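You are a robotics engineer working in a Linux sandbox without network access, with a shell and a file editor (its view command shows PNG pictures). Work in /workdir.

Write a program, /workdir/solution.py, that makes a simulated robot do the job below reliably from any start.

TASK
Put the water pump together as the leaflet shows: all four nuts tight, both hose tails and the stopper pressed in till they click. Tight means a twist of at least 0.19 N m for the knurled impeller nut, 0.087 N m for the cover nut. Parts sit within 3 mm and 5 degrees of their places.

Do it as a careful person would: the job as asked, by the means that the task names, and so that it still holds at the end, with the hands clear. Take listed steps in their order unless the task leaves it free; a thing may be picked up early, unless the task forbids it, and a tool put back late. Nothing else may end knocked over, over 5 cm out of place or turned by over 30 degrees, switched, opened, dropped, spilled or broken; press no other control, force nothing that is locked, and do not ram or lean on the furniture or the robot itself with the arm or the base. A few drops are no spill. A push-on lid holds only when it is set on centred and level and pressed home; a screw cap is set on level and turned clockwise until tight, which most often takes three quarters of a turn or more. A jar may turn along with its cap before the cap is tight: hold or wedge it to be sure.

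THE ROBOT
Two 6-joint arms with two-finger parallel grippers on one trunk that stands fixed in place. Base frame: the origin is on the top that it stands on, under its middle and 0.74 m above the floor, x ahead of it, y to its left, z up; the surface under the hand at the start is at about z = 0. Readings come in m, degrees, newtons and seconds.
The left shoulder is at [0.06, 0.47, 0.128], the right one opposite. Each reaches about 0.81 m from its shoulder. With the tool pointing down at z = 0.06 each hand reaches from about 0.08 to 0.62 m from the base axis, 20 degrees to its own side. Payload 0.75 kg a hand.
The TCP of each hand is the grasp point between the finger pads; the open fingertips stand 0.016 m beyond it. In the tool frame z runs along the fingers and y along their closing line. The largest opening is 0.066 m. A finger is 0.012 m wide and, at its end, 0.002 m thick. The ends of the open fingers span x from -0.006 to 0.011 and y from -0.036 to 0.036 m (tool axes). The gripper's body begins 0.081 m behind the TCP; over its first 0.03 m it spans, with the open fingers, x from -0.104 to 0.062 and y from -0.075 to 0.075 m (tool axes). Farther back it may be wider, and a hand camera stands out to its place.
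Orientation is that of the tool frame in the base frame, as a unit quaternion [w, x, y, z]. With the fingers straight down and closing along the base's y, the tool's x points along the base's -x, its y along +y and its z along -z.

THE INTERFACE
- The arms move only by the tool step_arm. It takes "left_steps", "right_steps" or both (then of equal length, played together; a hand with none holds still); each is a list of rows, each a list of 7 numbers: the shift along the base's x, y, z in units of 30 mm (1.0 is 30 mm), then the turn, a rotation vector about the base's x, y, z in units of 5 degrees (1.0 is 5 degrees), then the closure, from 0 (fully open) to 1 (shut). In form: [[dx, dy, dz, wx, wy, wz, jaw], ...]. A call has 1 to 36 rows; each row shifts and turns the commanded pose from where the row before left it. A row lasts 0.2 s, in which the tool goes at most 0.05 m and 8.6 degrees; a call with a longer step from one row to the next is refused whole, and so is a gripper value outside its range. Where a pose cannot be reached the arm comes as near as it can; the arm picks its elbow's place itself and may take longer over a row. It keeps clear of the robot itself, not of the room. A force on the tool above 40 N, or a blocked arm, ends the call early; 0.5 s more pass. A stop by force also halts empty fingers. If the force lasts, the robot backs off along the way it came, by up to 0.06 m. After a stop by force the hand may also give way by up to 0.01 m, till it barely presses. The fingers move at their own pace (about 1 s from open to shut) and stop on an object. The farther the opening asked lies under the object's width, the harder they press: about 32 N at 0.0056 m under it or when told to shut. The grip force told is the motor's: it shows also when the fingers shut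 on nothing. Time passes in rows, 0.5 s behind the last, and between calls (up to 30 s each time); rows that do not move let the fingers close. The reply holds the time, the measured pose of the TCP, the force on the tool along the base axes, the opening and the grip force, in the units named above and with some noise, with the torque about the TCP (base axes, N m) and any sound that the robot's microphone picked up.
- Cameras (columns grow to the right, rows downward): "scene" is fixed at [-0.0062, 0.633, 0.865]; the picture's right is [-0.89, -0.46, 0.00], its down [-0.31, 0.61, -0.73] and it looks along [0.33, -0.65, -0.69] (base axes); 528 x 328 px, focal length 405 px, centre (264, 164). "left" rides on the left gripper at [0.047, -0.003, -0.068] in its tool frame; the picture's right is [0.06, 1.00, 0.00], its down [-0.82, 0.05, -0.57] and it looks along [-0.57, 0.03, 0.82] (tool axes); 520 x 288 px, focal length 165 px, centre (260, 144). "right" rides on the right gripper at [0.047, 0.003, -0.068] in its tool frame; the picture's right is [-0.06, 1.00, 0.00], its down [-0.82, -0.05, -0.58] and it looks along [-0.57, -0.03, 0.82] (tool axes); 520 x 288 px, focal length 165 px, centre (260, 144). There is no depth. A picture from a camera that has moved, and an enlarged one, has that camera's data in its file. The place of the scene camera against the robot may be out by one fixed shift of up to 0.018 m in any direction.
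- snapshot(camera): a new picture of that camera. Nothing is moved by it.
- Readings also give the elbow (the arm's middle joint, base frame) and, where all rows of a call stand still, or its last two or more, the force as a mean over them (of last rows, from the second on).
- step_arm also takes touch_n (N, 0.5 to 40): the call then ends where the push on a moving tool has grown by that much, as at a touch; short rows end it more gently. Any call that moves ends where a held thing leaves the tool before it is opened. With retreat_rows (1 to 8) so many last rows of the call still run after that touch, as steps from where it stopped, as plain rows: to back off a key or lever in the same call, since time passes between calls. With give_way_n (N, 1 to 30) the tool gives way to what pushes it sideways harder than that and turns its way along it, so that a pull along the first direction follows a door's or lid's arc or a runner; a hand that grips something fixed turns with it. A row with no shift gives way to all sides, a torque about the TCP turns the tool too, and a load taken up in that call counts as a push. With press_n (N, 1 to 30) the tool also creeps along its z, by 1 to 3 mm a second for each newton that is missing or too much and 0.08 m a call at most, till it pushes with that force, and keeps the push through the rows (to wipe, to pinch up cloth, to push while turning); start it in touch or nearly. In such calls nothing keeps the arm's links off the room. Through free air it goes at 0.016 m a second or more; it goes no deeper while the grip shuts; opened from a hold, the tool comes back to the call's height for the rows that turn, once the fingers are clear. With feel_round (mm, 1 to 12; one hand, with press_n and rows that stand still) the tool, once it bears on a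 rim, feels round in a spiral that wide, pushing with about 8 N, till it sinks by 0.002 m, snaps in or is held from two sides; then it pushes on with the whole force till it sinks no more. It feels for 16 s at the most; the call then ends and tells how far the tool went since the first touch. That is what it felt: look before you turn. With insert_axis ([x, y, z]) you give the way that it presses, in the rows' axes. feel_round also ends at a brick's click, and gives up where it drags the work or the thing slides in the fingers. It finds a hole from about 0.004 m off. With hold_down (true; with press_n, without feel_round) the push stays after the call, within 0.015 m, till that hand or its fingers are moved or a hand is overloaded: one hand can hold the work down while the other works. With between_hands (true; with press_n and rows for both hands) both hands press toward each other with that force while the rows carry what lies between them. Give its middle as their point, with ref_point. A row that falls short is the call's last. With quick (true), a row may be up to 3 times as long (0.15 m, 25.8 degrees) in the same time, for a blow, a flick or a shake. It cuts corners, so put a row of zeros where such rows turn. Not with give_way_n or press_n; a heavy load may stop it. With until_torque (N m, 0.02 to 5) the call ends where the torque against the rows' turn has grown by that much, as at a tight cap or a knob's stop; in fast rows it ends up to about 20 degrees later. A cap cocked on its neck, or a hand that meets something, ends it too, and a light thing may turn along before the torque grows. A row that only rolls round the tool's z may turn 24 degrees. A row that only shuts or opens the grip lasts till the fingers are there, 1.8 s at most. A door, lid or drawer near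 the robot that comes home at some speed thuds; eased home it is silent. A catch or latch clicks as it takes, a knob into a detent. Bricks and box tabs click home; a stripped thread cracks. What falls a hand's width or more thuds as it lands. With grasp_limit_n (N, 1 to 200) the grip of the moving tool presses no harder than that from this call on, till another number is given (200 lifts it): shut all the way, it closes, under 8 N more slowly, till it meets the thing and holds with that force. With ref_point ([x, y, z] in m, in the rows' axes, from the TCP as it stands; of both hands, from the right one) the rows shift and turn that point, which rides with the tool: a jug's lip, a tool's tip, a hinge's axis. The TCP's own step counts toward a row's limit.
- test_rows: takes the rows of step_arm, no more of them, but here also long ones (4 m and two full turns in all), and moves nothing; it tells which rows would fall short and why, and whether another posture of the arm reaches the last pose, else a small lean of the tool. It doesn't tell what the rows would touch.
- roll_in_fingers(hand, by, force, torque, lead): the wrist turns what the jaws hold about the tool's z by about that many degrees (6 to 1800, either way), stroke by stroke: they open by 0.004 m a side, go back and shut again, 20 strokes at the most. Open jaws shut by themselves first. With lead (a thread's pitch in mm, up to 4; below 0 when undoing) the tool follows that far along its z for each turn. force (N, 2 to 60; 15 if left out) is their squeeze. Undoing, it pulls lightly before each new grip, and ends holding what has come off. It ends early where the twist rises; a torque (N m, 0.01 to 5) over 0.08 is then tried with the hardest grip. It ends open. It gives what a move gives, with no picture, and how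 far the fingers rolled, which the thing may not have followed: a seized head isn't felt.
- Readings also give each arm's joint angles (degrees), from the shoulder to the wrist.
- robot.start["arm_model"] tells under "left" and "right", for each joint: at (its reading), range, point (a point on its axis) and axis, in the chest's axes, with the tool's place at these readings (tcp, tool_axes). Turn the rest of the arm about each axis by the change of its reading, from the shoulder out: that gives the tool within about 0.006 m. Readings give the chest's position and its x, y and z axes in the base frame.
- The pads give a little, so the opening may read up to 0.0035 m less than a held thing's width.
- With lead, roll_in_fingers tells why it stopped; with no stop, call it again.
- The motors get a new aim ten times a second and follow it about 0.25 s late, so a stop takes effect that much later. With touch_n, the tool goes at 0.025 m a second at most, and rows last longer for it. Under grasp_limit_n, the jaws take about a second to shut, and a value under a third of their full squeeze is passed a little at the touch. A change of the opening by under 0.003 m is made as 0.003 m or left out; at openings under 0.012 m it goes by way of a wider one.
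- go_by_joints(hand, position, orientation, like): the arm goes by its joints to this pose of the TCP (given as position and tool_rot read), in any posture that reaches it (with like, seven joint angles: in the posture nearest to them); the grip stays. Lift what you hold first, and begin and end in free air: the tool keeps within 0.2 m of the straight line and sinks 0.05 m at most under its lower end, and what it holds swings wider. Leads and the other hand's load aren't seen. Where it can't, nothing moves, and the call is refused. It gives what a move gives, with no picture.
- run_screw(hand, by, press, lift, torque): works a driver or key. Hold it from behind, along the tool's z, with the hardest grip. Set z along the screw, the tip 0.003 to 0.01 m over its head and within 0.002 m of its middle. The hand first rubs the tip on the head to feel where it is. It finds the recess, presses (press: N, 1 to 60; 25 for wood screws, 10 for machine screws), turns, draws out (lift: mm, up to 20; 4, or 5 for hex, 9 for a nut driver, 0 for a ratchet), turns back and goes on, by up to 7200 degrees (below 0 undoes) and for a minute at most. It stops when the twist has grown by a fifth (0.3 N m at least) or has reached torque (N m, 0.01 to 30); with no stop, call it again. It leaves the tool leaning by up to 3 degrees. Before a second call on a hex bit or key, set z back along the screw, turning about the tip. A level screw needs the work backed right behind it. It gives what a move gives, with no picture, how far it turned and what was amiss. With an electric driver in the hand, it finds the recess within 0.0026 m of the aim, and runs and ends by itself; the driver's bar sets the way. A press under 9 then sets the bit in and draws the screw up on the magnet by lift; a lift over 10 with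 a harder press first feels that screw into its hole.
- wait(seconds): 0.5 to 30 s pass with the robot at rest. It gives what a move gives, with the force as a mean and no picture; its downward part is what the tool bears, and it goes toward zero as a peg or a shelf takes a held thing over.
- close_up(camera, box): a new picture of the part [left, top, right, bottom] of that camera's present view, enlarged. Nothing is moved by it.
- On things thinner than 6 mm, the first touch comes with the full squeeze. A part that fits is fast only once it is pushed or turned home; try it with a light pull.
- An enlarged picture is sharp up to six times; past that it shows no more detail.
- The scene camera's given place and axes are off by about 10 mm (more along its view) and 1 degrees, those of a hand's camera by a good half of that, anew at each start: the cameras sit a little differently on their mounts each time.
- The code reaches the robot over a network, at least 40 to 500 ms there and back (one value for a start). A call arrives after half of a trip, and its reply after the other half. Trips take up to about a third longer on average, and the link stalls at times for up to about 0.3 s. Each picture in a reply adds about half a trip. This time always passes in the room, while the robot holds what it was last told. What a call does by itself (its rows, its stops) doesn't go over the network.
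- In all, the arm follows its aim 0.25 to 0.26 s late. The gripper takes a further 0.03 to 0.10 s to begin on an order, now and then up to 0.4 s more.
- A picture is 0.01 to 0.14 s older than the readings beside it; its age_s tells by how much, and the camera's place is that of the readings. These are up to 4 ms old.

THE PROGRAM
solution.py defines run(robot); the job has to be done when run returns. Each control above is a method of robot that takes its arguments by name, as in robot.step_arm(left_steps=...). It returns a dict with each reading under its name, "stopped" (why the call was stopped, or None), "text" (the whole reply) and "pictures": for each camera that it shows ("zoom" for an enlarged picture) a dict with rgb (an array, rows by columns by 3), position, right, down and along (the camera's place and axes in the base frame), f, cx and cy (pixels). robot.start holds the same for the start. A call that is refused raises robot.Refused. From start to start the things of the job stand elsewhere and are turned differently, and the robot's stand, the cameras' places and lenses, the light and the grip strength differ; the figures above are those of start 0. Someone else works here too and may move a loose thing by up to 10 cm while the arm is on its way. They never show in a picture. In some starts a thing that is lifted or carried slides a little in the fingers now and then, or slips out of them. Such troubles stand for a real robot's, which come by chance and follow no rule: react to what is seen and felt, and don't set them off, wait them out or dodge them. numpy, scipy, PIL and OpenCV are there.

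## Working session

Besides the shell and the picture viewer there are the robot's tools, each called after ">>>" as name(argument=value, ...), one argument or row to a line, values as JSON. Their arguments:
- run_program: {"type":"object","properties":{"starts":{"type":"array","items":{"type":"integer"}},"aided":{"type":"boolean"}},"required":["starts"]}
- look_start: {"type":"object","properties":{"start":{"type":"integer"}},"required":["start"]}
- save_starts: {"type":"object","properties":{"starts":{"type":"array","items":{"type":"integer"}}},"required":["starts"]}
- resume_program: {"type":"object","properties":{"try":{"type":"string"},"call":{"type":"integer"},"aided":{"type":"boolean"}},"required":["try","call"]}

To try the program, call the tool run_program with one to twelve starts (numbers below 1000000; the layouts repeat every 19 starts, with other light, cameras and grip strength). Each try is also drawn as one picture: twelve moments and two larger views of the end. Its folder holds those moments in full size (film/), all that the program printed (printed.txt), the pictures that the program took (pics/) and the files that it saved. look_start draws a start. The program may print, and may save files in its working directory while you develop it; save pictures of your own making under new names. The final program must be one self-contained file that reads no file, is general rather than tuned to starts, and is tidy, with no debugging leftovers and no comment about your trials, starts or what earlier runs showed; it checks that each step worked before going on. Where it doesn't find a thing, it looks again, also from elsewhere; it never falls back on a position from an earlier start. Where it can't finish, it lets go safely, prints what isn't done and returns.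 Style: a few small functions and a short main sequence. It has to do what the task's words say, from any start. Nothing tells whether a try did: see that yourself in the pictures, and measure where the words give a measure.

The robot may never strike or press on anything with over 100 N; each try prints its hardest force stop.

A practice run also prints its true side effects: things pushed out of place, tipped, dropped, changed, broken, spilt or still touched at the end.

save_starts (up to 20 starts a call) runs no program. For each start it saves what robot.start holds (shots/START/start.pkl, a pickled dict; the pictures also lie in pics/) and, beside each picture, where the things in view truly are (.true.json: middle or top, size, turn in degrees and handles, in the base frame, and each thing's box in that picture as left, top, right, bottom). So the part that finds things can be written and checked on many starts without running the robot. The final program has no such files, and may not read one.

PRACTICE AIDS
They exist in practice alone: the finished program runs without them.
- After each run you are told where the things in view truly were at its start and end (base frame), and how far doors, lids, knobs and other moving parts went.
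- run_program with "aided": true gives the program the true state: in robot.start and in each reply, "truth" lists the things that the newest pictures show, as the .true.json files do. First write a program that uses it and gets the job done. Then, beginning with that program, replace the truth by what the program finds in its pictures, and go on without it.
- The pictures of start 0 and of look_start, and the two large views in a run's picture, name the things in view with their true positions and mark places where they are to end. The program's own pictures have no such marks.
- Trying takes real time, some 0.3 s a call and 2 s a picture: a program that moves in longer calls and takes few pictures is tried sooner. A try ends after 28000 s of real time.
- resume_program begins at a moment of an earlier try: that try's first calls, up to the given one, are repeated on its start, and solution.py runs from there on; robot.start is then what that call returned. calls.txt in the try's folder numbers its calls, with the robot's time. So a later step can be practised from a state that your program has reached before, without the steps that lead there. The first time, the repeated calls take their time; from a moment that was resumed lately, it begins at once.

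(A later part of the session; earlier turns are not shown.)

```bash
cd /workdir && cat src/g_handle* src/h_main*
```

```text
# ---------------------------------------------------------------- choosing a grip

STANDOFF, LIFT, PLAY, TOPPLE = 0.045, 0.035, 0.005, 60
Way = namedtuple("Way", "arm approach grip opening spot")


def access(bench, thing, poses, grips, gape, offsets):
    """Rates each arm and grip on the part at each pose, with the hand lifted and drawn back by each of the offsets."""
    T, widths = poses[None] @ grips[:, None], np.minimum(thing.span(grips) + gape, FULL_OPENING)
    lean, skew = angle(T[..., :3, 2], -UP), np.abs(T[..., 2, 1])
    balked = sum(norm(((T - tried) @ rise(-0.06))[..., :3, 3], axis=-1) < 0.025 for tried in bench.balked)
    merits = np.array([np.where((lean < 78) & (skew < 0.45), -(lean / 40) ** 2 - 8 * skew - 4 * balked, -np.inf)] * 2)
    for (arm, merit), (lift, back), width in product(zip(bench.arms, merits), offsets, set(widths)):
        free = (merit > -np.inf) & (widths == width)[:, None]
        merit[free] += bench.merit(arm, rise(lift) @ T[free] @ rise(-back), width, [thing], thing.lever)
    return merits


def at_rest(bench, thing, T, grips, gape):
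    """For each arm, grip and symmetry: how well the part can be taken from pose T, or laid there."""
    height = bench.floor(carry(T, thing.shape.fixed[0])).min()
    poses = rise(-height * (height < 0.005)) @ T @ thing.symmetries()
    return access(bench, thing, poses, grips, gape, [(0, 0), (0, STANDOFF), (LIFT, 0)])


def at_seat(bench, thing, grips):
    """For each arm, grip and spin: how well the part can be put on."""
    merits = access(bench, thing, thing.place @ thing.spins, grips, 0.004, [(thing.let_go * MM, 0), ((thing.entry + 30) * MM, 0)])
    lean = angle(grips[:, :3, 2], -UP)[:, None]
    return merits - np.where(lean > thing.lean + 1, np.inf, (lean / 45) ** 3)


def free_spots(bench, thing):
    """Chance poses in which the part may rest on a free piece of board or table; half of them lie between the arms.

    A flat part that lies on its head cannot be swung all the way round. It is let go at a slant, to topple onto its foot."""
    (_, middle, half), radius = bench.board, thing.shape.radius
    tilts, height = ([TOPPLE], LIFT) if thing.on_its_head else (thing.tilts, 0)
    over_edge = (np.abs(bench.ground - middle) - half)[:, :2].max(1)
    steady = (over_edge * bench.ground[:, 2] < -0.9 * radius) | (thing.shape is COVER)     # the cover may lie across the edge
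    places = carry(bench.site, RNG.permutation(np.c_[bench.ground[:, :2], (over_edge < 0.9 * radius) * BOARD_TOP][steady])[:6000])
    places = places[(places[:, 0] > 0.11) & (np.abs(places[:, 1]) < 0.5)]
    places = places[bench.clearance(places + 0.018 * UP, [thing]) > min(radius + 0.02, 0.066)]
    shared = places[np.argsort(np.max([norm(places - arm.shoulder, axis=1) for arm in bench.arms], 0))]
    for place in np.reshape(list(zip(shared[:240:4], places)), (-1, 3)):
        T = spin(RNG.uniform(0, 360)) @ pose(turn=[0, RNG.choice(tilts), 0]) @ pose(-thing.shape.middle)
        yield pose(place + (height - carry(T, thing.shape.fixed[0])[:, 2].min()) * UP) @ T


def ways_to_take(bench, thing):
    """The merits of all grips on the part where it lies, with the fingers' gape and slew that its corner allows."""
    best = None
    for rank, (gape, slew) in enumerate([(12, 0), (12, 15), (12, -15), (8, 0), (14, 28), (14, -28), (5, 0)]):
        grips, cost = thing.grips(slew)
        merits = at_rest(bench, thing, thing.T, grips, gape * MM) - cost[:, None] - rank / 2
        if best is None or merits.max() > best[0].max():
            best = merits, gape * MM, slew
        if merits.max() > -8:
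            break
    return best


def plan(bench, thing, whim):
    """The best way to take the part; with a spot to lay it on, if that is the better way to its seat."""
    (grips, cost), (take, gape, slew) = thing.grips(), ways_to_take(bench, thing)
    seats = at_seat(bench, thing, grips)
    takes, gives = take.max(2) + whim * RNG.normal(size=len(cost)), seats.max(2)
    options, useful = [((takes + gives).max(), takes + gives, None)], np.maximum(takes, gives).max(0) > -np.inf
    for T in free_spots(bench, thing):
        if options[0][0] > -14 or sum(option[0] > -25 for option in options) > 10:
            break
        there = np.full(take.shape, -np.inf)
        there[:, useful] = at_rest(bench, thing, T, grips[useful], 0.012)
        first, second = takes + there.max(2), (there.max(2) - cost + gives.clip(gives.max(1, keepdims=True) - 16)).max(initial=-60)
        unsteady = abs(angle(T[:3, 2], UP) - thing.tilts[0]) > 1
        options.append((second + first.max() / 3 - 4 * unsteady, first, T @ thing.symmetries()[there.argmax(2)]))
    best, merit, spots = max(options, key=itemgetter(0))
    if best == -np.inf:
        raise Failed(f"no hand can take the {thing.name}")
    arm, k = np.unravel_index(merit.argmax(), merit.shape)
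    thing.T, thing.seat = thing.T @ thing.symmetries()[take[arm, k].argmax()], thing.seat @ thing.spins[seats[arm, k].argmax()]
    return Way(bench.arms[arm], thing.grips(slew)[0][k], grips[k], thing.span(grips[k]) + gape, None if spots is None else spots[arm, k])


# ---------------------------------------------------------------- picking and placing

def sight(bench, arm, thing, spread, tries):
    """The thing's pose in a close-up from where the hand is, and the share of its edges that were found."""
    view = look(bench, arm, thing, margin=1.5 * spread[0] * MM + 0.002)
    if thing is arm.held:
        thing.T = arm.hand @ arm.hold
    reach = view.f * spread[0] * MM / norm(thing.middle - view.T[:3, 3])
    reaches, rolls = [r for r in (24, 16, 10) if r < 2 * reach] + [6, 4, 3], thing.shape.rolls
    T, share = max((best_fit([view], thing.shape, thing.T @ spin(a), spread, tries=tries // len(rolls), reaches=reaches)
                    for a in rolls), key=itemgetter(1))
    return T, share * (thing.mounted or thing is arm.held or likeness(view, thing.shape, T)[0] > 0.35)


def locate(bench, arm, thing, spread):
    """Looks where exactly the thing is, and seeks it more widely if it shows poorly there. The pump moves as one."""
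    T, share = sight(bench, arm, thing, spread, 24)
    if share < 0.45:
        wider = sight(bench, arm, thing, 3 * spread, 72)
        T, share = wider if wider[1] > share + 0.08 or share < 0.38 else (T, share)
    if share < 0.38:
        raise Failed(f"the {thing.name} is not where it should be")
    if thing.period <= 15:
        T = pose((T - thing.T)[:3, 3]) @ aligned(thing.T, T[:3, 2])
    change = T @ inv(thing.T)
    for moved in [t for t in [bench.motor, *bench.things] if t.mounted] if thing.mounted else [thing]:
        moved.T = change @ moved.T


def locate_base(bench, arm, thing, spread=doubt(3, 0.7, 0.3, 1)):
    """Looks where the part's seat is. The cover shows better than the studs, but has some play on them."""
    locate(bench, arm, thing.landmark or thing.base, spread)
    if thing.landmark:
        T, share = sight(bench, arm, thing.base, doubt(1.2, 0.1, 0.05, 0.3), 16)
        thing.base.T = T if share > 0.55 else thing.base.T


def check_hold(bench, arm, spread=doubt(3, 2, 5, 3)):
    """Sees how the part sits in the fingers."""
    thing = arm.held
    if not arm.holding:
        raise Failed(f"the {thing.name} is not in the fingers")
    thing.T = arm.hand @ arm.hold
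    locate(bench, arm, thing, spread)
    arm.hold = inv(arm.hand) @ thing.T


def pick(bench, thing, way):
    """Takes the part, after two looks on the way there, and lifts it. A grip that fails is shunned from then on."""
    arm, way.arm.adrift = way.arm, True
    arm.open(way.opening)
    bench.go(arm, thing.T @ way.approach @ rise(-STANDOFF))
    locate(bench, arm, thing, doubt(5, 3, 3, 5))
    bench.balked.append(thing.T @ way.approach)
    arm.arrive(thing.T @ way.approach @ rise(-0.02), within=(arm.width - thing.span(way.grip)) / 4 / MM, depth=4)
    locate(bench, arm, thing, doubt(3, 2, 2, 2))
    arm.arrive(thing.T @ way.approach, within=0.7, depth=1)
    arm.shut(thing.force)
    arm.held, arm.hold, arm.source = thing, inv(arm.hand) @ thing.T @ way.approach @ inv(way.grip), arm.hand
    arm.glide(rise(LIFT) @ arm.hand, 5)
    check_hold(bench, arm)
    bench.balked.pop()


def touch_down(arm, way, beyond=3.5):
    """Lowers the hand onto what should lie so many mm below, with a light push, or till it is well beyond that."""
    level = arm.hand[2, 3] / MM - way
    for push, force in zip((way - 1, 3, 2, 2, 2, 2, 2), (9, 9, 9, 6, 5, 4, 3)):
        arm.sink(push)
        if arm.hand[2, 3] / MM < level - beyond or arm.force[2] > force:
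            break


def release(arm):
    """Lets go, and draws the hand up and a little back."""
    thing = arm.held
    thing.T = arm.hand @ arm.hold
    arm.relax()
    arm.open(thing.span(inv(arm.hold)) + (0.004 if thing.let_go else 0.007))
    arm.held = None
    arm.glide(rise(0.025) @ arm.hand @ rise(-0.005), 5)


def set_down(bench, arm, T):
    """Lays the held part on the table, with the hand at pose T."""
    bench.go(arm, rise(LIFT) @ T)
    arm.arrive(rise(0.005) @ T, within=3, depth=2.5)
    touch_down(arm, gap(T, arm.hand)[2])
    release(arm)


def fetch(bench, thing, whim):
    """Gets the part into a hand that can put it on."""
    for _ in range(5):
        way, settles = plan(bench, thing, whim), thing.on_its_head or thing.shape is COVER
        pick(bench, thing, way)
        if way.spot is None:
            return way.arm
        set_down(bench, way.arm, way.spot @ inv(way.arm.hold))
        if settles:
            thing.lose()
            find_again(bench, thing, way.spot[:3, 3])
    raise Failed(f"the {thing.name} does not come to lie well")


def line_up(bench, arm, thing):
    """Brings the held part over its seat, and looks at both. The cover hides the motor, which is seen from beside it."""
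    def over(height):
        return thing.place @ rise((thing.entry + height) * MM) @ inv(arm.hold)
    if thing.shape is COVER:
        aside = pose(ray(np.arange(0, 360, 20)) * 0.11) @ over(35)
        seen = carry(inv(aside @ arm.lens), [thing.base.middle])[:, 0]
        aside = aside[(bench.merit(arm, aside, arm.width) > -np.inf) & (np.abs(seen[:, 1] / seen[:, 2]) < 0.5)]
        bench.go(arm, min(aside, key=lambda T: norm(T[:3, 3] - arm.shoulder)))
        locate_base(bench, arm, thing, doubt(3, 0.3, 0.15, 1))
    bench.go(arm, over(30))
    arm.glide(over(15))
    check_hold(bench, arm)
    if thing.shape is not COVER:
        locate_base(bench, arm, thing)


def probe(bench, arm, thing, shift):
    """Sets the held part down lightly, so many mm off where its seat seems to be; tells whether it went in."""
    slope = arm.rates(arm.hold)[1, :3]
    hover = pose((shift + 4 * slope / slope[2]) * MM) @ thing.place @ rise(thing.entry * MM)
    arm.arrive(hover @ inv(arm.hold), arm.hold, 0.3, 1.8)
    touch_down(arm, gap(thing.place, arm.hand @ arm.hold)[2] - thing.entry, thing.bite + 1)
    if gap(thing.place, arm.hand @ arm.hold)[2] < thing.entry - thing.bite:
        check_hold(bench, arm, doubt(1, 1, 3, 2))
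    off = gap(thing.place, arm.hand @ arm.hold)
    return off[2] < thing.entry - thing.bite and norm(off[:2]) < 4


def put_on(bench, arm, thing):
    """Threads the held part onto its seat, as far as it goes with a light push, and lets go.

    A camera tells depth poorly, so the tries are spread along its line of sight."""
    for tries, depth in enumerate([-0.5, -1.5, 0.5, -2.5, 1.5, 0, -1, 1, -2, -3] * 3):
        if tries % 5 == 0:
            line_up(bench, arm, thing)
        way = (arm.hand @ arm.hold)[:3, 3] - (arm.hand @ arm.lens)[:3, 3]
        way = way / norm(way) * [1, 1, 0]
        if probe(bench, arm, thing, depth * way * norm(way) ** 2 + RNG.normal(size=3) * [1, 1, 0] * min(tries / 15, 0.6)):
            for level in [*np.arange(thing.entry - 10, thing.let_go + 1, -9), thing.let_go - 1]:
                goal = thing.place @ rise(level * MM) @ inv(arm.hold)
                goal[:2, 3] = arm.hand[:2, 3]
                if gap(goal, arm.hand)[2] > 3 and arm.glide(goal, 3)[2] < -4:
                    break
            thing.mounted = True
            return release(arm)
        arm.glide(thing.place @ rise((thing.entry + 15) * MM) @ inv(arm.hold), 3)
    raise Failed(f"the {thing.name} does not go on")


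# ---------------------------------------------------------------- making fast

def see_on_seat(bench, arm, thing):
    """Looks how a part that was put on stands over its seat; it may be cocked."""
    view = look(bench, arm, thing, thing.place @ rise(thing.entry * MM / 2), thing.entry * MM / 3 + 0.003)
    T, share = max((fit([view], thing.shape, thing.place @ rise(h * MM) @ spin(a), doubt(0.7, 2, 1.5, 4), reaches=(10, 6, 4, 3))
                    for h in np.arange(-1, thing.entry + 3, 1.5) for a in thing.shape.rolls), key=itemgetter(1))
    for _ in range(3):
        if share < 0.6:
            T, share = best_fit([view], thing.shape, T, doubt(1.5, 2, 8, 4), tries=25, reaches=(10, 6, 4, 3))
    if share < 0.5 or norm(gap(thing.place, T)[:2]) > 6:
        raise Failed(f"the {thing.name} is not on the pump")
    thing.T = T


def inspect(bench, thing):
    """Takes a slanting look at a part that was put on. If it shows from no side, it has come off."""
    for whim in (0, 2, 3, 4):
        arm = take_view(bench, carry(thing.place, thing.shape.middle), 0.15, whim, slant=45)
        with suppress(Failed):
            locate_base(bench, arm, thing)
            return see_on_seat(bench, arm, thing)
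    thing.mounted = False
    raise Failed(f"the {thing.name} is not on the pump")


def close_in(bench, arm, thing, hand):
    """Brings the hand, given in the part's frame, over a part that was put on. Gives its pose for the part when home."""
    bench.go(arm, thing.place @ rise(thing.height * MM + 0.045) @ hand)
    locate_base(bench, arm, thing)
    arm.arrive(thing.place @ rise(thing.height * MM + 0.03) @ hand, depth=4)
    with suppress(Failed):
        see_on_seat(bench, arm, thing)
    return pose((thing.middle - carry(thing.place, thing.shape.middle)) * [1, 1, 0]) @ thing.place @ hand


def stroke_plan(bench, nut):
    """The arm, the hand's pose on the nut in the middle of a stroke, and the stroke's angle that turn it best."""
    rolls, options = np.arange(0, 360, 4), []
    for arm, (heading, lean) in product(bench.arms, [(0, 0), *product(range(0, 360, 30), (5, 10, 15, 20))]):
        off_axis = arm.frames(arm.trim)[1][:3, 3] * [0.25, 0.25, 0]
        T = rise(nut.thread.height * MM) @ leaning(heading, lean, rolls) @ pose(off_axis + [0, 0, 0.003])
        merit = bench.merit(arm, nut.place @ T, nut.width + PLAY, [nut])
        for half in range(4, nut.thread.stroke // 8 + 1):
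            worst = np.min([np.roll(merit, i) for i in range(-half, half + 1)], 0)
            options.append((worst.max() + 1.2 * half - lean / 5, arm, T[worst.argmax()], 8 * half))
    best = max(options, key=itemgetter(0))
    if best[0] == -np.inf:
        raise Failed(f"no hand has room to turn the {nut.name}")
    return best[1:]


def turn(arm, nut, rows, force):
    """Plays rows that end with the nut in the fingers; gives the twist."""
    arm.play(rows, grasp_limit_n=force)
    if arm.width < 0.7 * nut.width:
        raise Failed(f"the fingers have slipped off the {nut.name}")
    return arm.twist


def creep(arm):
    """How far (mm) the hand has crept off its aim, across the fingers."""
    return abs(carry(inv(arm.hand), arm.hands(arm.aim)[0, :3, 3])[0]) / MM


def new_grip(arm, nut, back):
    """Rows that let go of the nut, roll back and shut again. A hand that has crept off it first comes at it anew."""
    if creep(arm) > 3:
        aim = arm.hands(arm.aim)[0]
        arm.open(nut.width + PLAY)
        arm.glide(rise(0.012) @ aim)
        arm.arrive(aim, within=0.7)
    return arm.jaw_row(nut.width + PLAY) + arm.level_rows() + arm.roll_rows(-back) + arm.jaw_row(0)


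def tighten(arm, nut, stroke):
    """Turns the nut on in small steps with the hardest grip; tells whether three strokes have well passed its twist.

    What the fingers add by binding as they roll is taken off the reading. A stroke ends as they begin to skid."""
    turned, firm = stroke, []
    while len(firm) < 20 and sum(firm[-4:]) < 3:
        rows, peak = new_grip(arm, nut, turned), 0
        for turned in range(8, stroke + 1, 8):
            share = (turn(arm, nut, rows + arm.roll_rows(8), 200) - (turned - 8) / 800) / nut.thread.twist
            rows, peak = [], max(peak, share)
            if share > 2.2 or peak > max(1.45, share + 0.4) or creep(arm) > 4:
                break
        firm.append(peak > 1.45)
    arm.play(arm.jaw_row(nut.width + PLAY) + arm.roll_rows(stroke / 2 - turned))
    return sum(firm[-4:]) >= 3


def screw(bench, nut):
    """Runs a nut that stands on its thread down by short strokes; tells whether it then got tight.

    Each stroke turns it a fifth more than the hand rolls, as the fingers square up its flats."""
    arm, middle, stroke = stroke_plan(bench, nut)
    arm.open(nut.width + 0.015)
    home = close_in(bench, arm, nut, middle)
    arm.open(nut.width + PLAY + 0.002)
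    arm.arrive(home, within=0.7)
    arm.play(arm.roll_rows(stroke / 2))
    for left in range(int((nut.height + 1.2) / nut.thread.pitch * 360 / (1.2 * stroke)), 0, -1):
        twist = turn(arm, nut, new_grip(arm, nut, stroke) + arm.roll_rows(stroke), nut.thread.grip)
        if left < 15 and (twist > 0.21 or creep(arm) > 3):
            break
    tight = tighten(arm, nut, stroke)
    arm.glide(rise(0.035) @ home, 5)
    return tight


def press_plan(bench, thing):
    """The arm, and the pose of its fingertips on the part, that press it most squarely."""
    top, opening = np.multiply(thing.top, MM)
    heading, lean = np.array(list(product(range(0, 360, 15), (0, 8, -8, 16, -16, 24, -24, 32, -32)))).T
    tips = rise(top) @ leaning(heading, lean) @ pose(np.outer(-4 * np.sign(lean), [MM, 0, 0]))
    merits = [sum(bench.merit(arm, thing.place @ rise(h) @ tips, opening, [thing, bench.motor]) for h in (0, thing.height * MM + 0.04))
              - np.abs(lean) / 4 for arm in bench.arms]
    if np.max(merits) == -np.inf:
        raise Failed(f"no hand has room to press the {thing.name}")
    which, best = np.unravel_index(np.argmax(merits), np.shape(merits))
    return bench.arms[which], tips[best]


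def press(bench, thing):
    """Pushes a part home with the fingertips, giving way sideways; tells whether it clicked or the push was firm."""
    arm, tips = press_plan(bench, thing)
    arm.open(thing.top[1] * MM)
    home = close_in(bench, arm, thing, tips)
    aim, force, clicks = (thing.height + 4) * UP, np.zeros(3), arm.clicks
    arm.arrive(pose(aim * MM) @ home, within=0.8, depth=2.5)
    with suppress(HeldUp):
        while force[2] < thing.push and aim[2] > -50 and arm.clicks == clicks:
            aim += np.r_[0.12 * force[:2] * (force[2] > 10), -np.clip((thing.push + 2 - force[2]) / 3.5, 1.5, 6)]
            arm.glide(pose(aim * MM) @ home, 2)
            force = arm.force
    arm.glide(rise(thing.height * MM + 0.035) @ home, 3)
    return aim[2] > -50 or arm.clicks > clicks


def secure(bench, thing):
    """Screws or presses a part that was put on till it sits on its seat, and fast if it has to be."""
    fast = not (thing.thread or thing.tight_fit)
    for tries in range(5):
        inspect(bench, thing)
        if fast and thing.height < thing.slack + 0.3 * max(tries - 1, 0):
            for under in thing.bears_on:
                under.T = under.place
            return
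        fast = (screw if thing.thread else press)(bench, thing)
    raise Failed(f"the {thing.name} does not go home")



# ---------------------------------------------------------------- the job

def come_clear(bench, arm):
    """After a mishap: draws the hand up from what it is near, and lays what it still holds back, or else straight down."""
    arm.relax()
    if not arm.holding:
        if arm.held:
            arm.held.T, arm.held = arm.hand @ arm.hold, None
        arm.open(arm.width + 0.005)
    with suppress(Failed):
        for _ in range(5):
            if bench.room(arm, arm.hand, arm.width, load=True)[0] < 0.012:
                arm.glide(rise(0.015) @ arm.hand @ rise(-0.003), 3)
    if arm.held:
        with suppress(Failed, GiveUp):
            set_down(bench, arm, arm.source)
    if arm.held:
        for _ in range(80):
            if bench.room(arm, arm.hand, arm.width, load=True)[0] > 0.003 and arm.force[2] < 12:
                arm.sink(4)
        release(arm)


def clear_both(bench, troubles):
    for arm in bench.arms:
        with suppress(troubles):
            come_clear(bench, arm)


def prepare(bench, troubles):
    """Gets its bearings and finds the parts; after a mishap, begins anew."""
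    for attempt in range(3):
        try:
            get_bearings(bench, attempt)
            return survey(bench, attempt)
        except troubles as trouble:
            reason = trouble
            clear_both(bench, troubles)
    raise Failed(reason)


def install(bench, thing, troubles):
    """Fetches one part, puts it on and makes it fast; after a mishap, looks where it is and tries again."""
    near = bench.motor.middle
    for attempt in range(10):
        try:
            if not thing.mounted:
                if attempt in (4, 7):
                    survey(bench, whim=1)
                find_again(bench, thing, near)
                put_on(bench, fetch(bench, thing, whim=min(attempt / 3, 2)), thing)
            return secure(bench, thing)
        except troubles as trouble:
            reason, slipped = trouble, any(arm.held and not arm.holding for arm in bench.arms)
            clear_both(bench, troubles)
            if slipped and norm(gap(thing.place, thing.T)[:2]) < 10:
                thing.mounted = True
            if not thing.mounted and thing.T is not None:
                near = thing.middle
                thing.lose()
    raise Failed(reason)


def run(robot):
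    bench, troubles = Bench(robot), (Failed, robot.Refused, ValueError)
    to_do = list(bench.things)
    try:
        prepare(bench, troubles)
        while to_do:
            install(bench, to_do[0], troubles)
            to_do.pop(0)
    except (GiveUp, *troubles) as trouble:
        print(f"Stopped, as {trouble}. Not done: {', '.join(thing.name for thing in to_do)}.")
    for arm in bench.arms:
        with suppress(GiveUp, *troubles):
            come_clear(bench, arm)
            bench.park(arm)
```

```bash
cd /workdir && cat src/d_arm* src/e_plan*
```

```text
# ---------------------------------------------------------------- one arm

SAG = np.array([0, -2.1, -0.4, 0, 0, 0])
FRICTION = np.array([0.08, 1.3, 0.58, 0.1, 0.15, 0.1])
TIP = np.array([2.5, 0, 16, 0, 0, 0])


class Arm:
    """One arm. The hand's frame lies between the fingertips; the trim makes up for what the motors misread."""

    def __init__(self, robot, side):
        self.robot, self.side, start = robot, side, robot.start
        self.shoulder = np.add(start["chest position"], start["arm_model"][side]["point"][1])
        self.read(start)
        picture = start["pictures"][side]
        self.mount = inv(self.tool) @ self.camera_pose(picture)
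        self.focal, self.frame = picture["f"], np.array(picture["rgb"].shape[1::-1])
        self.command, self.aim, self.bias, self.way = self.q, self.q, np.zeros(6), np.zeros(6)
        self.trim, self.lens, self.other, self.jaw, self.adrift, self.clicks = np.zeros(14), None, None, 0.0, True, 0
        self.held, self.hold, self.source, self.sightings = None, None, None, []

    def read(self, reply):
        self.reply, self.width = reply, reply[self.side + "_width"]
        w, x, y, z = reply[self.side + "_tool_rot"]
        self.tool = pose(reply[self.side + "_position"], Rotation.from_quat([x, y, z, w]).as_rotvec(degrees=True))
        self.q = backward(pose(-self.shoulder) @ self.tool)[0]

    @staticmethod
    def camera_pose(picture):
        axes = np.c_[picture["right"], picture["down"], picture["along"]]
        return pose(picture["position"], Rotation.from_matrix(axes).as_rotvec(degrees=True))

    def frames(self, trim):
        return pose(self.shoulder + trim[11:] * MM), nudge(np.eye(4), TIP + trim[5:11]), np.r_[trim[:5], 0]

    def hands(self, q, trim=None):
        """True poses of the hand at rows of joint readings."""
        base, tip, offset = self.frames(self.trim if trim is None else trim)
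        return base @ forward(q + offset)[2] @ tip

    def joints(self, T):
        """Joint readings at which the hand truly has these poses."""
        base, tip, offset = self.frames(self.trim)
        return backward(inv(base) @ T @ inv(tip)) - offset

    def reach(self, T):
        """Joint readings for one pose; where that is too far off, with the hand leant outward as little as need be."""
        hinge = np.cross(ray(bearing(T[:3, 3] - self.shoulder)), UP)
        q = self.joints(nudge(T, np.outer(np.arange(0, 25, 0.25), np.r_[0, 0, 0, hinge])))
        return q[np.argmax(q[:, 2] > JOINT_LOW[2])]

    @property
    def hand(self):
        return self.hands(self.q)[0]

    @property
    def holding(self):
        return bool(self.held) and abs(self.width - self.held.span(inv(self.hold)) + 0.0015) < 0.004

    def nearest(self, poses):
        return poses[np.abs(self.joints(poses) - self.q).sum(1).argmin()]

    def rows(self, commands):
        """Joint commands as rows, split where a row would be too long."""
        rows = []
        for q in commands:
            step = gap(*forward([self.command, q])[2])
            only_roll = np.abs(q - self.command)[:5].max() < 1e-6
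            count = int(max(norm(step[:3]) / 42, norm(step[3:]) / (22 if only_roll else 7.8))) + 1
            T, self.command = forward(np.linspace(self.command, q, count + 1))[2], q
            rows += [[*row, self.jaw] for row in (gap(T[:-1], T[1:]) / [30, 30, 30, 5, 5, 5]).tolist()]
        return rows

    def jaw_row(self, width):
        self.jaw = float(np.clip(1 - width / FULL_OPENING, 0, 1))
        return [[0.0] * 6 + [self.jaw]]

    def play(self, rows, **options):
        for i in range(0, len(rows), 36):
            self.read(self.robot.step_arm(**{self.side + "_steps": rows[i:i + 36]}, **options))
            self.clicks += any(sound in str(self.reply.get("heard")) for sound in ("click", "snap"))
            if self.reply["stopped"] or "out of reach" in self.reply["text"]:
                for arm in (self, self.other):
                    arm.read(self.reply)
                    arm.aim, arm.bias, arm.way, arm.adrift = arm.q, np.zeros(6), np.zeros(6), True
                    arm.command = arm.lead(arm.q)
                if any(word in str(self.reply["stopped"]) for word in ("force", "blocked")):
                    raise HeldUp(f"the {self.side} arm was held up")
                raise Failed(f"the {self.side} hand lost its hold or fell short")

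    def anchor(self):
        """Rows only tell steps; this sets the commanded pose itself, so that it is known. Needs free air."""
        T = pose(self.shoulder) @ forward(self.command)[2][0]
        x, y, z, w = Rotation.from_matrix(T[:3, :3]).as_quat().tolist()
        with suppress(self.robot.Refused):
            self.read(self.robot.go_by_joints(hand=self.side, position=T[:3, 3].tolist(), orientation=[w, x, y, z],
                                              like=list(self.reply[self.side + "_joint angles"])))
            self.adrift = False

    def lead(self, q):
        """The command that brings the joints to q against gravity, and against friction the way they move."""
        elbow, wrist, T = forward(q)
        load = np.hypot(*(0.4 * elbow + 0.6 * wrist + 0.6 * T[:, :3, 3])[0, :2])
        return q + self.bias + SAG * [1, load, 1, 1, 1, 1] + self.way * FRICTION * [1, load + 0.3, 1, 1, 1, 1]

    def drive(self, path, settle=False):
        """Leads the joints along the path. Settling takes the push against friction off again, so that they hold still."""
        commands, turned = [], self.aim
        for q in path:
            moved = np.abs(q - turned) > 0.08
            self.way, turned = np.where(moved, np.sign(q - turned), self.way), np.where(moved, q, turned)
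            commands.append(self.lead(q))
        self.aim = path[-1]
        if settle:
            self.way = np.zeros(6)
            commands += [commands[-1]] * 2 + [self.lead(self.aim)] * 2
        self.play(self.rows(commands))

    def line(self, start, end, pace):
        """The joint path that takes the hand straight from one pose to another by at most so many mm a row."""
        step = gap(start, end)
        count = int(max(norm(step[:3]), 3 * norm(step[3:])) / pace) + 1
        path = np.array([self.reach(nudge(start, step * (i + 1) / count)) for i in range(count)])
        if joint_room(path).min() < -3 or np.abs(np.diff([*self.joints(start), *path], axis=0)).max() > 40:
            raise Failed(f"the {self.side} arm does not reach")
        return list(path)

    def glide(self, T, pace=4):
        """Moves the hand straight to pose T; gives what is left of the way."""
        self.drive(self.line(self.hands(self.aim)[0], T, pace))
        return gap(self.hand, T)

    def rates(self, point):
        """How a point that rides with the hand moves for a degree of each joint."""
        at, *moved = self.hands(self.q + np.r_[[np.zeros(6)], np.eye(6) * 0.1]) @ point
        return gap(at, np.array(moved)) * 10

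    def arrive(self, T, point=np.eye(4), within=1.0, depth=1.0):
        """Glides to pose T, till a point that rides with the hand is in its place.

        The joints stick and slip in small moves, so a miss is mended by a new run-up. The shoulder and the pan may
        not move at all; half of their error is left to the other joints."""
        back, weight = gap(T, self.hands(self.aim)[0])[:3], np.array([1, 1, 1, 0.05, 0.05, 0.5])
        back = pose(back / norm(back) * 0.012) @ T
        self.drive(self.line(self.hands(self.aim)[0], T, 3), settle=True)
        for tries in range(24):
            miss, rates = gap(self.hand @ point, T @ point), self.rates(point)
            aside = norm((miss - rates[1] * miss[2] / rates[1, 2])[:2])
            if aside < within + 0.025 * tries and abs(miss[2]) < depth + 0.08 * tries + max(self.force[2] - 5, 0) / 4:
                return
            if tries > 7 and norm(miss[:3]) > 7:
                break
            outer = np.linalg.lstsq((rates[2:] * weight).T, miss * weight)[0]
            self.bias = np.clip(self.bias + (self.aim - self.q + np.r_[0, 0, outer]) / min(2.5 + tries, 6), -1.5, 1.5)
            self.drive(self.line(T, back, 6) + self.line(back, T, 3), settle=True)
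        if norm(gap(self.hand @ point, T @ point)[:3]) > 3.5:
            raise Failed(f"the {self.side} hand does not get to its place")

    def sink(self, depth):
        """Lowers the hand by so many mm with the shoulder alone, so that no other joint slips."""
        step = np.eye(6)[1] * depth / -self.rates(np.eye(4))[1, 2]
        self.drive(self.aim + np.outer([0.25, 0.5, 0.75, 1], step))

    def relax(self):
        """Commands the joints to where they are, so that the hand does not push."""
        self.aim, self.bias, self.way = self.q, np.zeros(6), np.zeros(6)
        self.play(self.rows([self.lead(self.q)]))

    def level_rows(self):
        """A row in which the shoulder works the hand back to the height of its aim, from where the work has drawn it."""
        error = np.eye(6)[1] * gap(self.hand, self.hands(self.aim)[0])[2] / self.rates(np.eye(4))[1, 2]
        self.bias = np.clip(self.bias + 0.3 * error, -1.5, 1.5)
        return self.rows([self.lead(self.aim) + np.clip(2.5 * error, -1, 1.5)])

    def roll_rows(self, degrees):
        """Rows that turn the last joint alone."""
        self.aim = self.aim + np.eye(6)[5] * degrees
        return self.rows([self.command + np.eye(6)[5] * degrees] * 2)

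    def open(self, width):
        self.play(self.jaw_row(width))

    def shut(self, force):
        self.play(self.jaw_row(0) * 2, grasp_limit_n=force)

    @property
    def force(self):
        return np.array(self.reply[self.side + "_force"])

    @property
    def twist(self):
        return -np.dot(self.reply[self.side + "_torque"], self.tool[:3, 2])

    def view(self, point, radius):
        """An enlarged picture of the ball round a point of the room."""
        seen = carry(inv(self.hand @ self.lens), point)
        size, depth = self.frame, max(seen[2], 0.02)
        half = size / size[1] * np.clip(self.focal * radius * norm(seen) / depth ** 2, 24, size[1] / 2)
        centre = np.clip(self.focal * seen[:2] / depth + size / 2, half, size - half)
        box = np.clip(np.round([*centre - half, *centre + half]), 0, [*size, *size]).astype(int).tolist()
        picture = self.robot.close_up(camera=self.side, box=box)["pictures"]["zoom"]
        self.q = backward(pose(-self.shoulder) @ self.camera_pose(picture) @ inv(self.mount))[0]
        view = View(picture, self.hand @ self.lens, [planes @ inv(self.hand) for planes in finger_planes(self.width)])
        view.q = self.q
        return view

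    def learn_lens(self):
        """Finds how the camera sits against the fingers, from a wide and a close picture of them."""
        self.lens = inv(nudge(np.eye(4), TIP)) @ self.mount
        for width, radius, tries in ((0.03, 0.042, 400), (FULL_OPENING, 0.033, 10)):
            self.play(self.jaw_row(width) * 3)
            view = self.view(self.hand[:3, 3], radius)
            view.T, view.fingers = self.lens, []
            T, share = best_fit([view], finger_edges(self.width), np.eye(4), doubt(10, 10, 0.35, 0.35), tries, reaches=WIDE)
            self.lens = inv(T) @ self.lens
        if share < 0.6:
            raise Failed(f"the {self.side} camera does not show its fingers")


# ---------------------------------------------------------------- the bench, and ways through it

TRUNK = Shape((0, 0, 0, "0 0 any, 68 0 any, 68 70 any, 35 70 any, 35 900 any, 0 900"))
ARM_BASE = Shape((0, 0, 0, "0 0 any, 108 0 any, 108 25 any, 75 25 any, 75 85 any, 98 85 any, 98 235 any, 0 235"))
MOTOR_BOXES = [((0, 0, -0.119), (0.07, 0.07, 0.006)), ((-0.055, 0, -0.06), (0.025, 0.035, 0.03))]


def box_distance(points, T, middle, half):
    return (np.abs(carry(inv(T), points) - middle) - half).max(1)


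class Bench:
    """All that is known of the work place. Boxes are (pose, middle, half size), balls (x, y, z, radius)."""

    def __init__(self, robot):
        self.arms, self.motor = [Arm(robot, side) for side in ("left", "right")], Thing("motor", MOTOR, mounted=True, period=360)
        self.arms[0].other, self.arms[1].other = self.arms[::-1]
        self.things, self.site, self.bumps, self.balked = pump_parts(self.motor), np.eye(4), 0, []
        self.board, self.leaflet, self.balls, self.ground = None, None, np.zeros((0, 4)), np.zeros((0, 3))

    def solids(self, skip=()):
        skip = [*skip, *[arm.held for arm in self.arms]]
        body = [] if self.motor.T is None else [(MOTOR_BODY, self.motor.T)]
        return body + [(t.shape, t.T) for t in [self.motor, *self.things] if t.T is not None and t not in skip]

    def clearance(self, points, skip=()):
        """How far points are from all that stands on the table."""
        d, boxes = np.full(len(points), 0.07), [self.leaflet] if self.leaflet else []
        if self.motor.T is not None:
            boxes += [(self.motor.T, *box) for box in MOTOR_BOXES]
        for shape, T in self.solids(skip) + [(TRUNK, np.eye(4))] + [(ARM_BASE, pose(a.shoulder * [1, 1, 0])) for a in self.arms]:
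            near = np.flatnonzero(((points - carry(T, shape.middle)) ** 2).sum(1) < (shape.radius + 0.06) ** 2)
            d[near] = np.minimum(d[near], shape.distance(carry(inv(T), points[near])))
        low = np.flatnonzero(points[:, 2] < 0.08)
        d[low] = np.minimum(d[low], (cdist(points[low], self.balls[:, :3]) - self.balls[:, 3]).min(1, initial=1))
        return np.min([d] + [box_distance(points, *box) for box in boxes], 0)

    def floor(self, points):
        """How far points are from the table and the board."""
        return np.minimum(points[:, 2], box_distance(points, *self.board) if self.board else points[:, 2] - BOARD_TOP)

    def room(self, arm, T, width, skip=(), load=False):
        """The least clearance (m) of hand, forearm and load at each pose of the hand."""
        T, points = T.reshape(-1, 4, 4), hand_points(width)
        if load and arm.held:
            outline = carry(arm.hold, arm.held.shape.fixed[0][::5])
            points = np.r_[points, np.c_[outline, np.zeros(len(outline))]]
        elbow, wrist, _ = forward(arm.joints(T))
        links = arm.shoulder + np.stack([wrist + (elbow - wrist) * u for u in (0, 0.2, 0.4)], 1)
        world = np.concatenate([carry(T, points[:, :3]), links], 1).reshape(-1, 3)
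        d = np.minimum(self.clearance(world, skip), self.floor(world))
        return (d.reshape(len(T), -1) - np.r_[points[:, 3], [0.035] * 3]).min(1)

    def merit(self, arm, T, width, skip=(), easy_lever=Thing.lever):
        """Rates poses of the hand by their clearance, joint room and strain; at -inf they are unfit."""
        shape, T = T.shape[:-2], T.reshape(-1, 4, 4)
        q, room = arm.joints(T), np.zeros(len(T))
        slack, strain = joint_room(q), (lever(q) - easy_lever).clip(0) / 0.025
        for some in np.array_split(np.flatnonzero(slack > 2), len(T) // 400 + 1):
            if len(some):
                room[some] = self.room(arm, T[some], width, skip) / MM
        return np.where(room > 0.6, -2 / np.maximum(room, 0.1) - 12 / np.maximum(slack, 1) - strain ** 3, -np.inf).reshape(shape)

    def path(self, arm, corners):
        """The joint path through these corners in steps of a row, or None if it passes too near something or too far out."""
        path, pace = [corners[0]], 0.55 if arm.held else 1
        for a, b in zip(corners, corners[1:]):
            step = gap(*arm.hands(np.array([a, b])))
            path += list(np.linspace(a, b, int(max(norm(step[:3]) / 26, np.abs(b - a).max() / 6) / pace) + 2)[1:])
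        T = arm.hands(np.array(path))
        room, levers = self.room(arm, T, arm.width, load=True), lever(path)
        if arm.held and levers.max() > max(arm.held.lever + 0.02, *levers[[0, -1]]) + 0.008:
            return None
        from_ends = [room[i] + 0.25 * norm(T[:, :3, 3] - T[i, :3, 3], axis=1) for i in (0, -1)]
        return np.array(path[1:]) if np.all(room > np.min(from_ends, 0).clip(max=0.025) - 0.004) else None

    def travel(self, arm, q):
        """Takes the arm to these joint angles, by raised corners where the straight way is not free."""
        routes = [[arm.aim, q]]
        for spread in np.linspace(2, 18, 300):
            swing = RNG.normal(size=(2, 6)) * [1, 0, 1, 0, 1, 0] * spread - RNG.uniform(0, 2.5, (2, 1)) * spread * np.eye(6)[1]
            routes.append([arm.aim, *np.clip([arm.aim, q] + swing, JOINT_LOW, JOINT_HIGH), q])
        path = next((path for route in routes if (path := self.path(arm, route)) is not None), None)
        if path is None:
            raise Failed(f"there is no free way for the {arm.side} arm")
        arm.bias = np.zeros(6)
        try:
            arm.drive(path)
        except HeldUp as trouble:
            self.bumps += 1
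            raise (Failed if self.bumps < 6 else GiveUp)(trouble)
        if arm.adrift or np.any(np.abs(arm.aim - arm.q) > [0.6, 1.5, 1.5, 0.6, 0.8, 0.6]):
            arm.anchor()

    def park(self, arm):
        self.travel(arm, np.array([np.copysign(12, arm.shoulder[1]), -22, 92, 0, 95, 0]))

    def go(self, arm, T):
        """Takes this hand to pose T, and the other one out of its way."""
        if arm.other.q[0] * np.sign(arm.other.shoulder[1]) < 8:
            self.park(arm.other)
        self.travel(arm, arm.reach(T))
```

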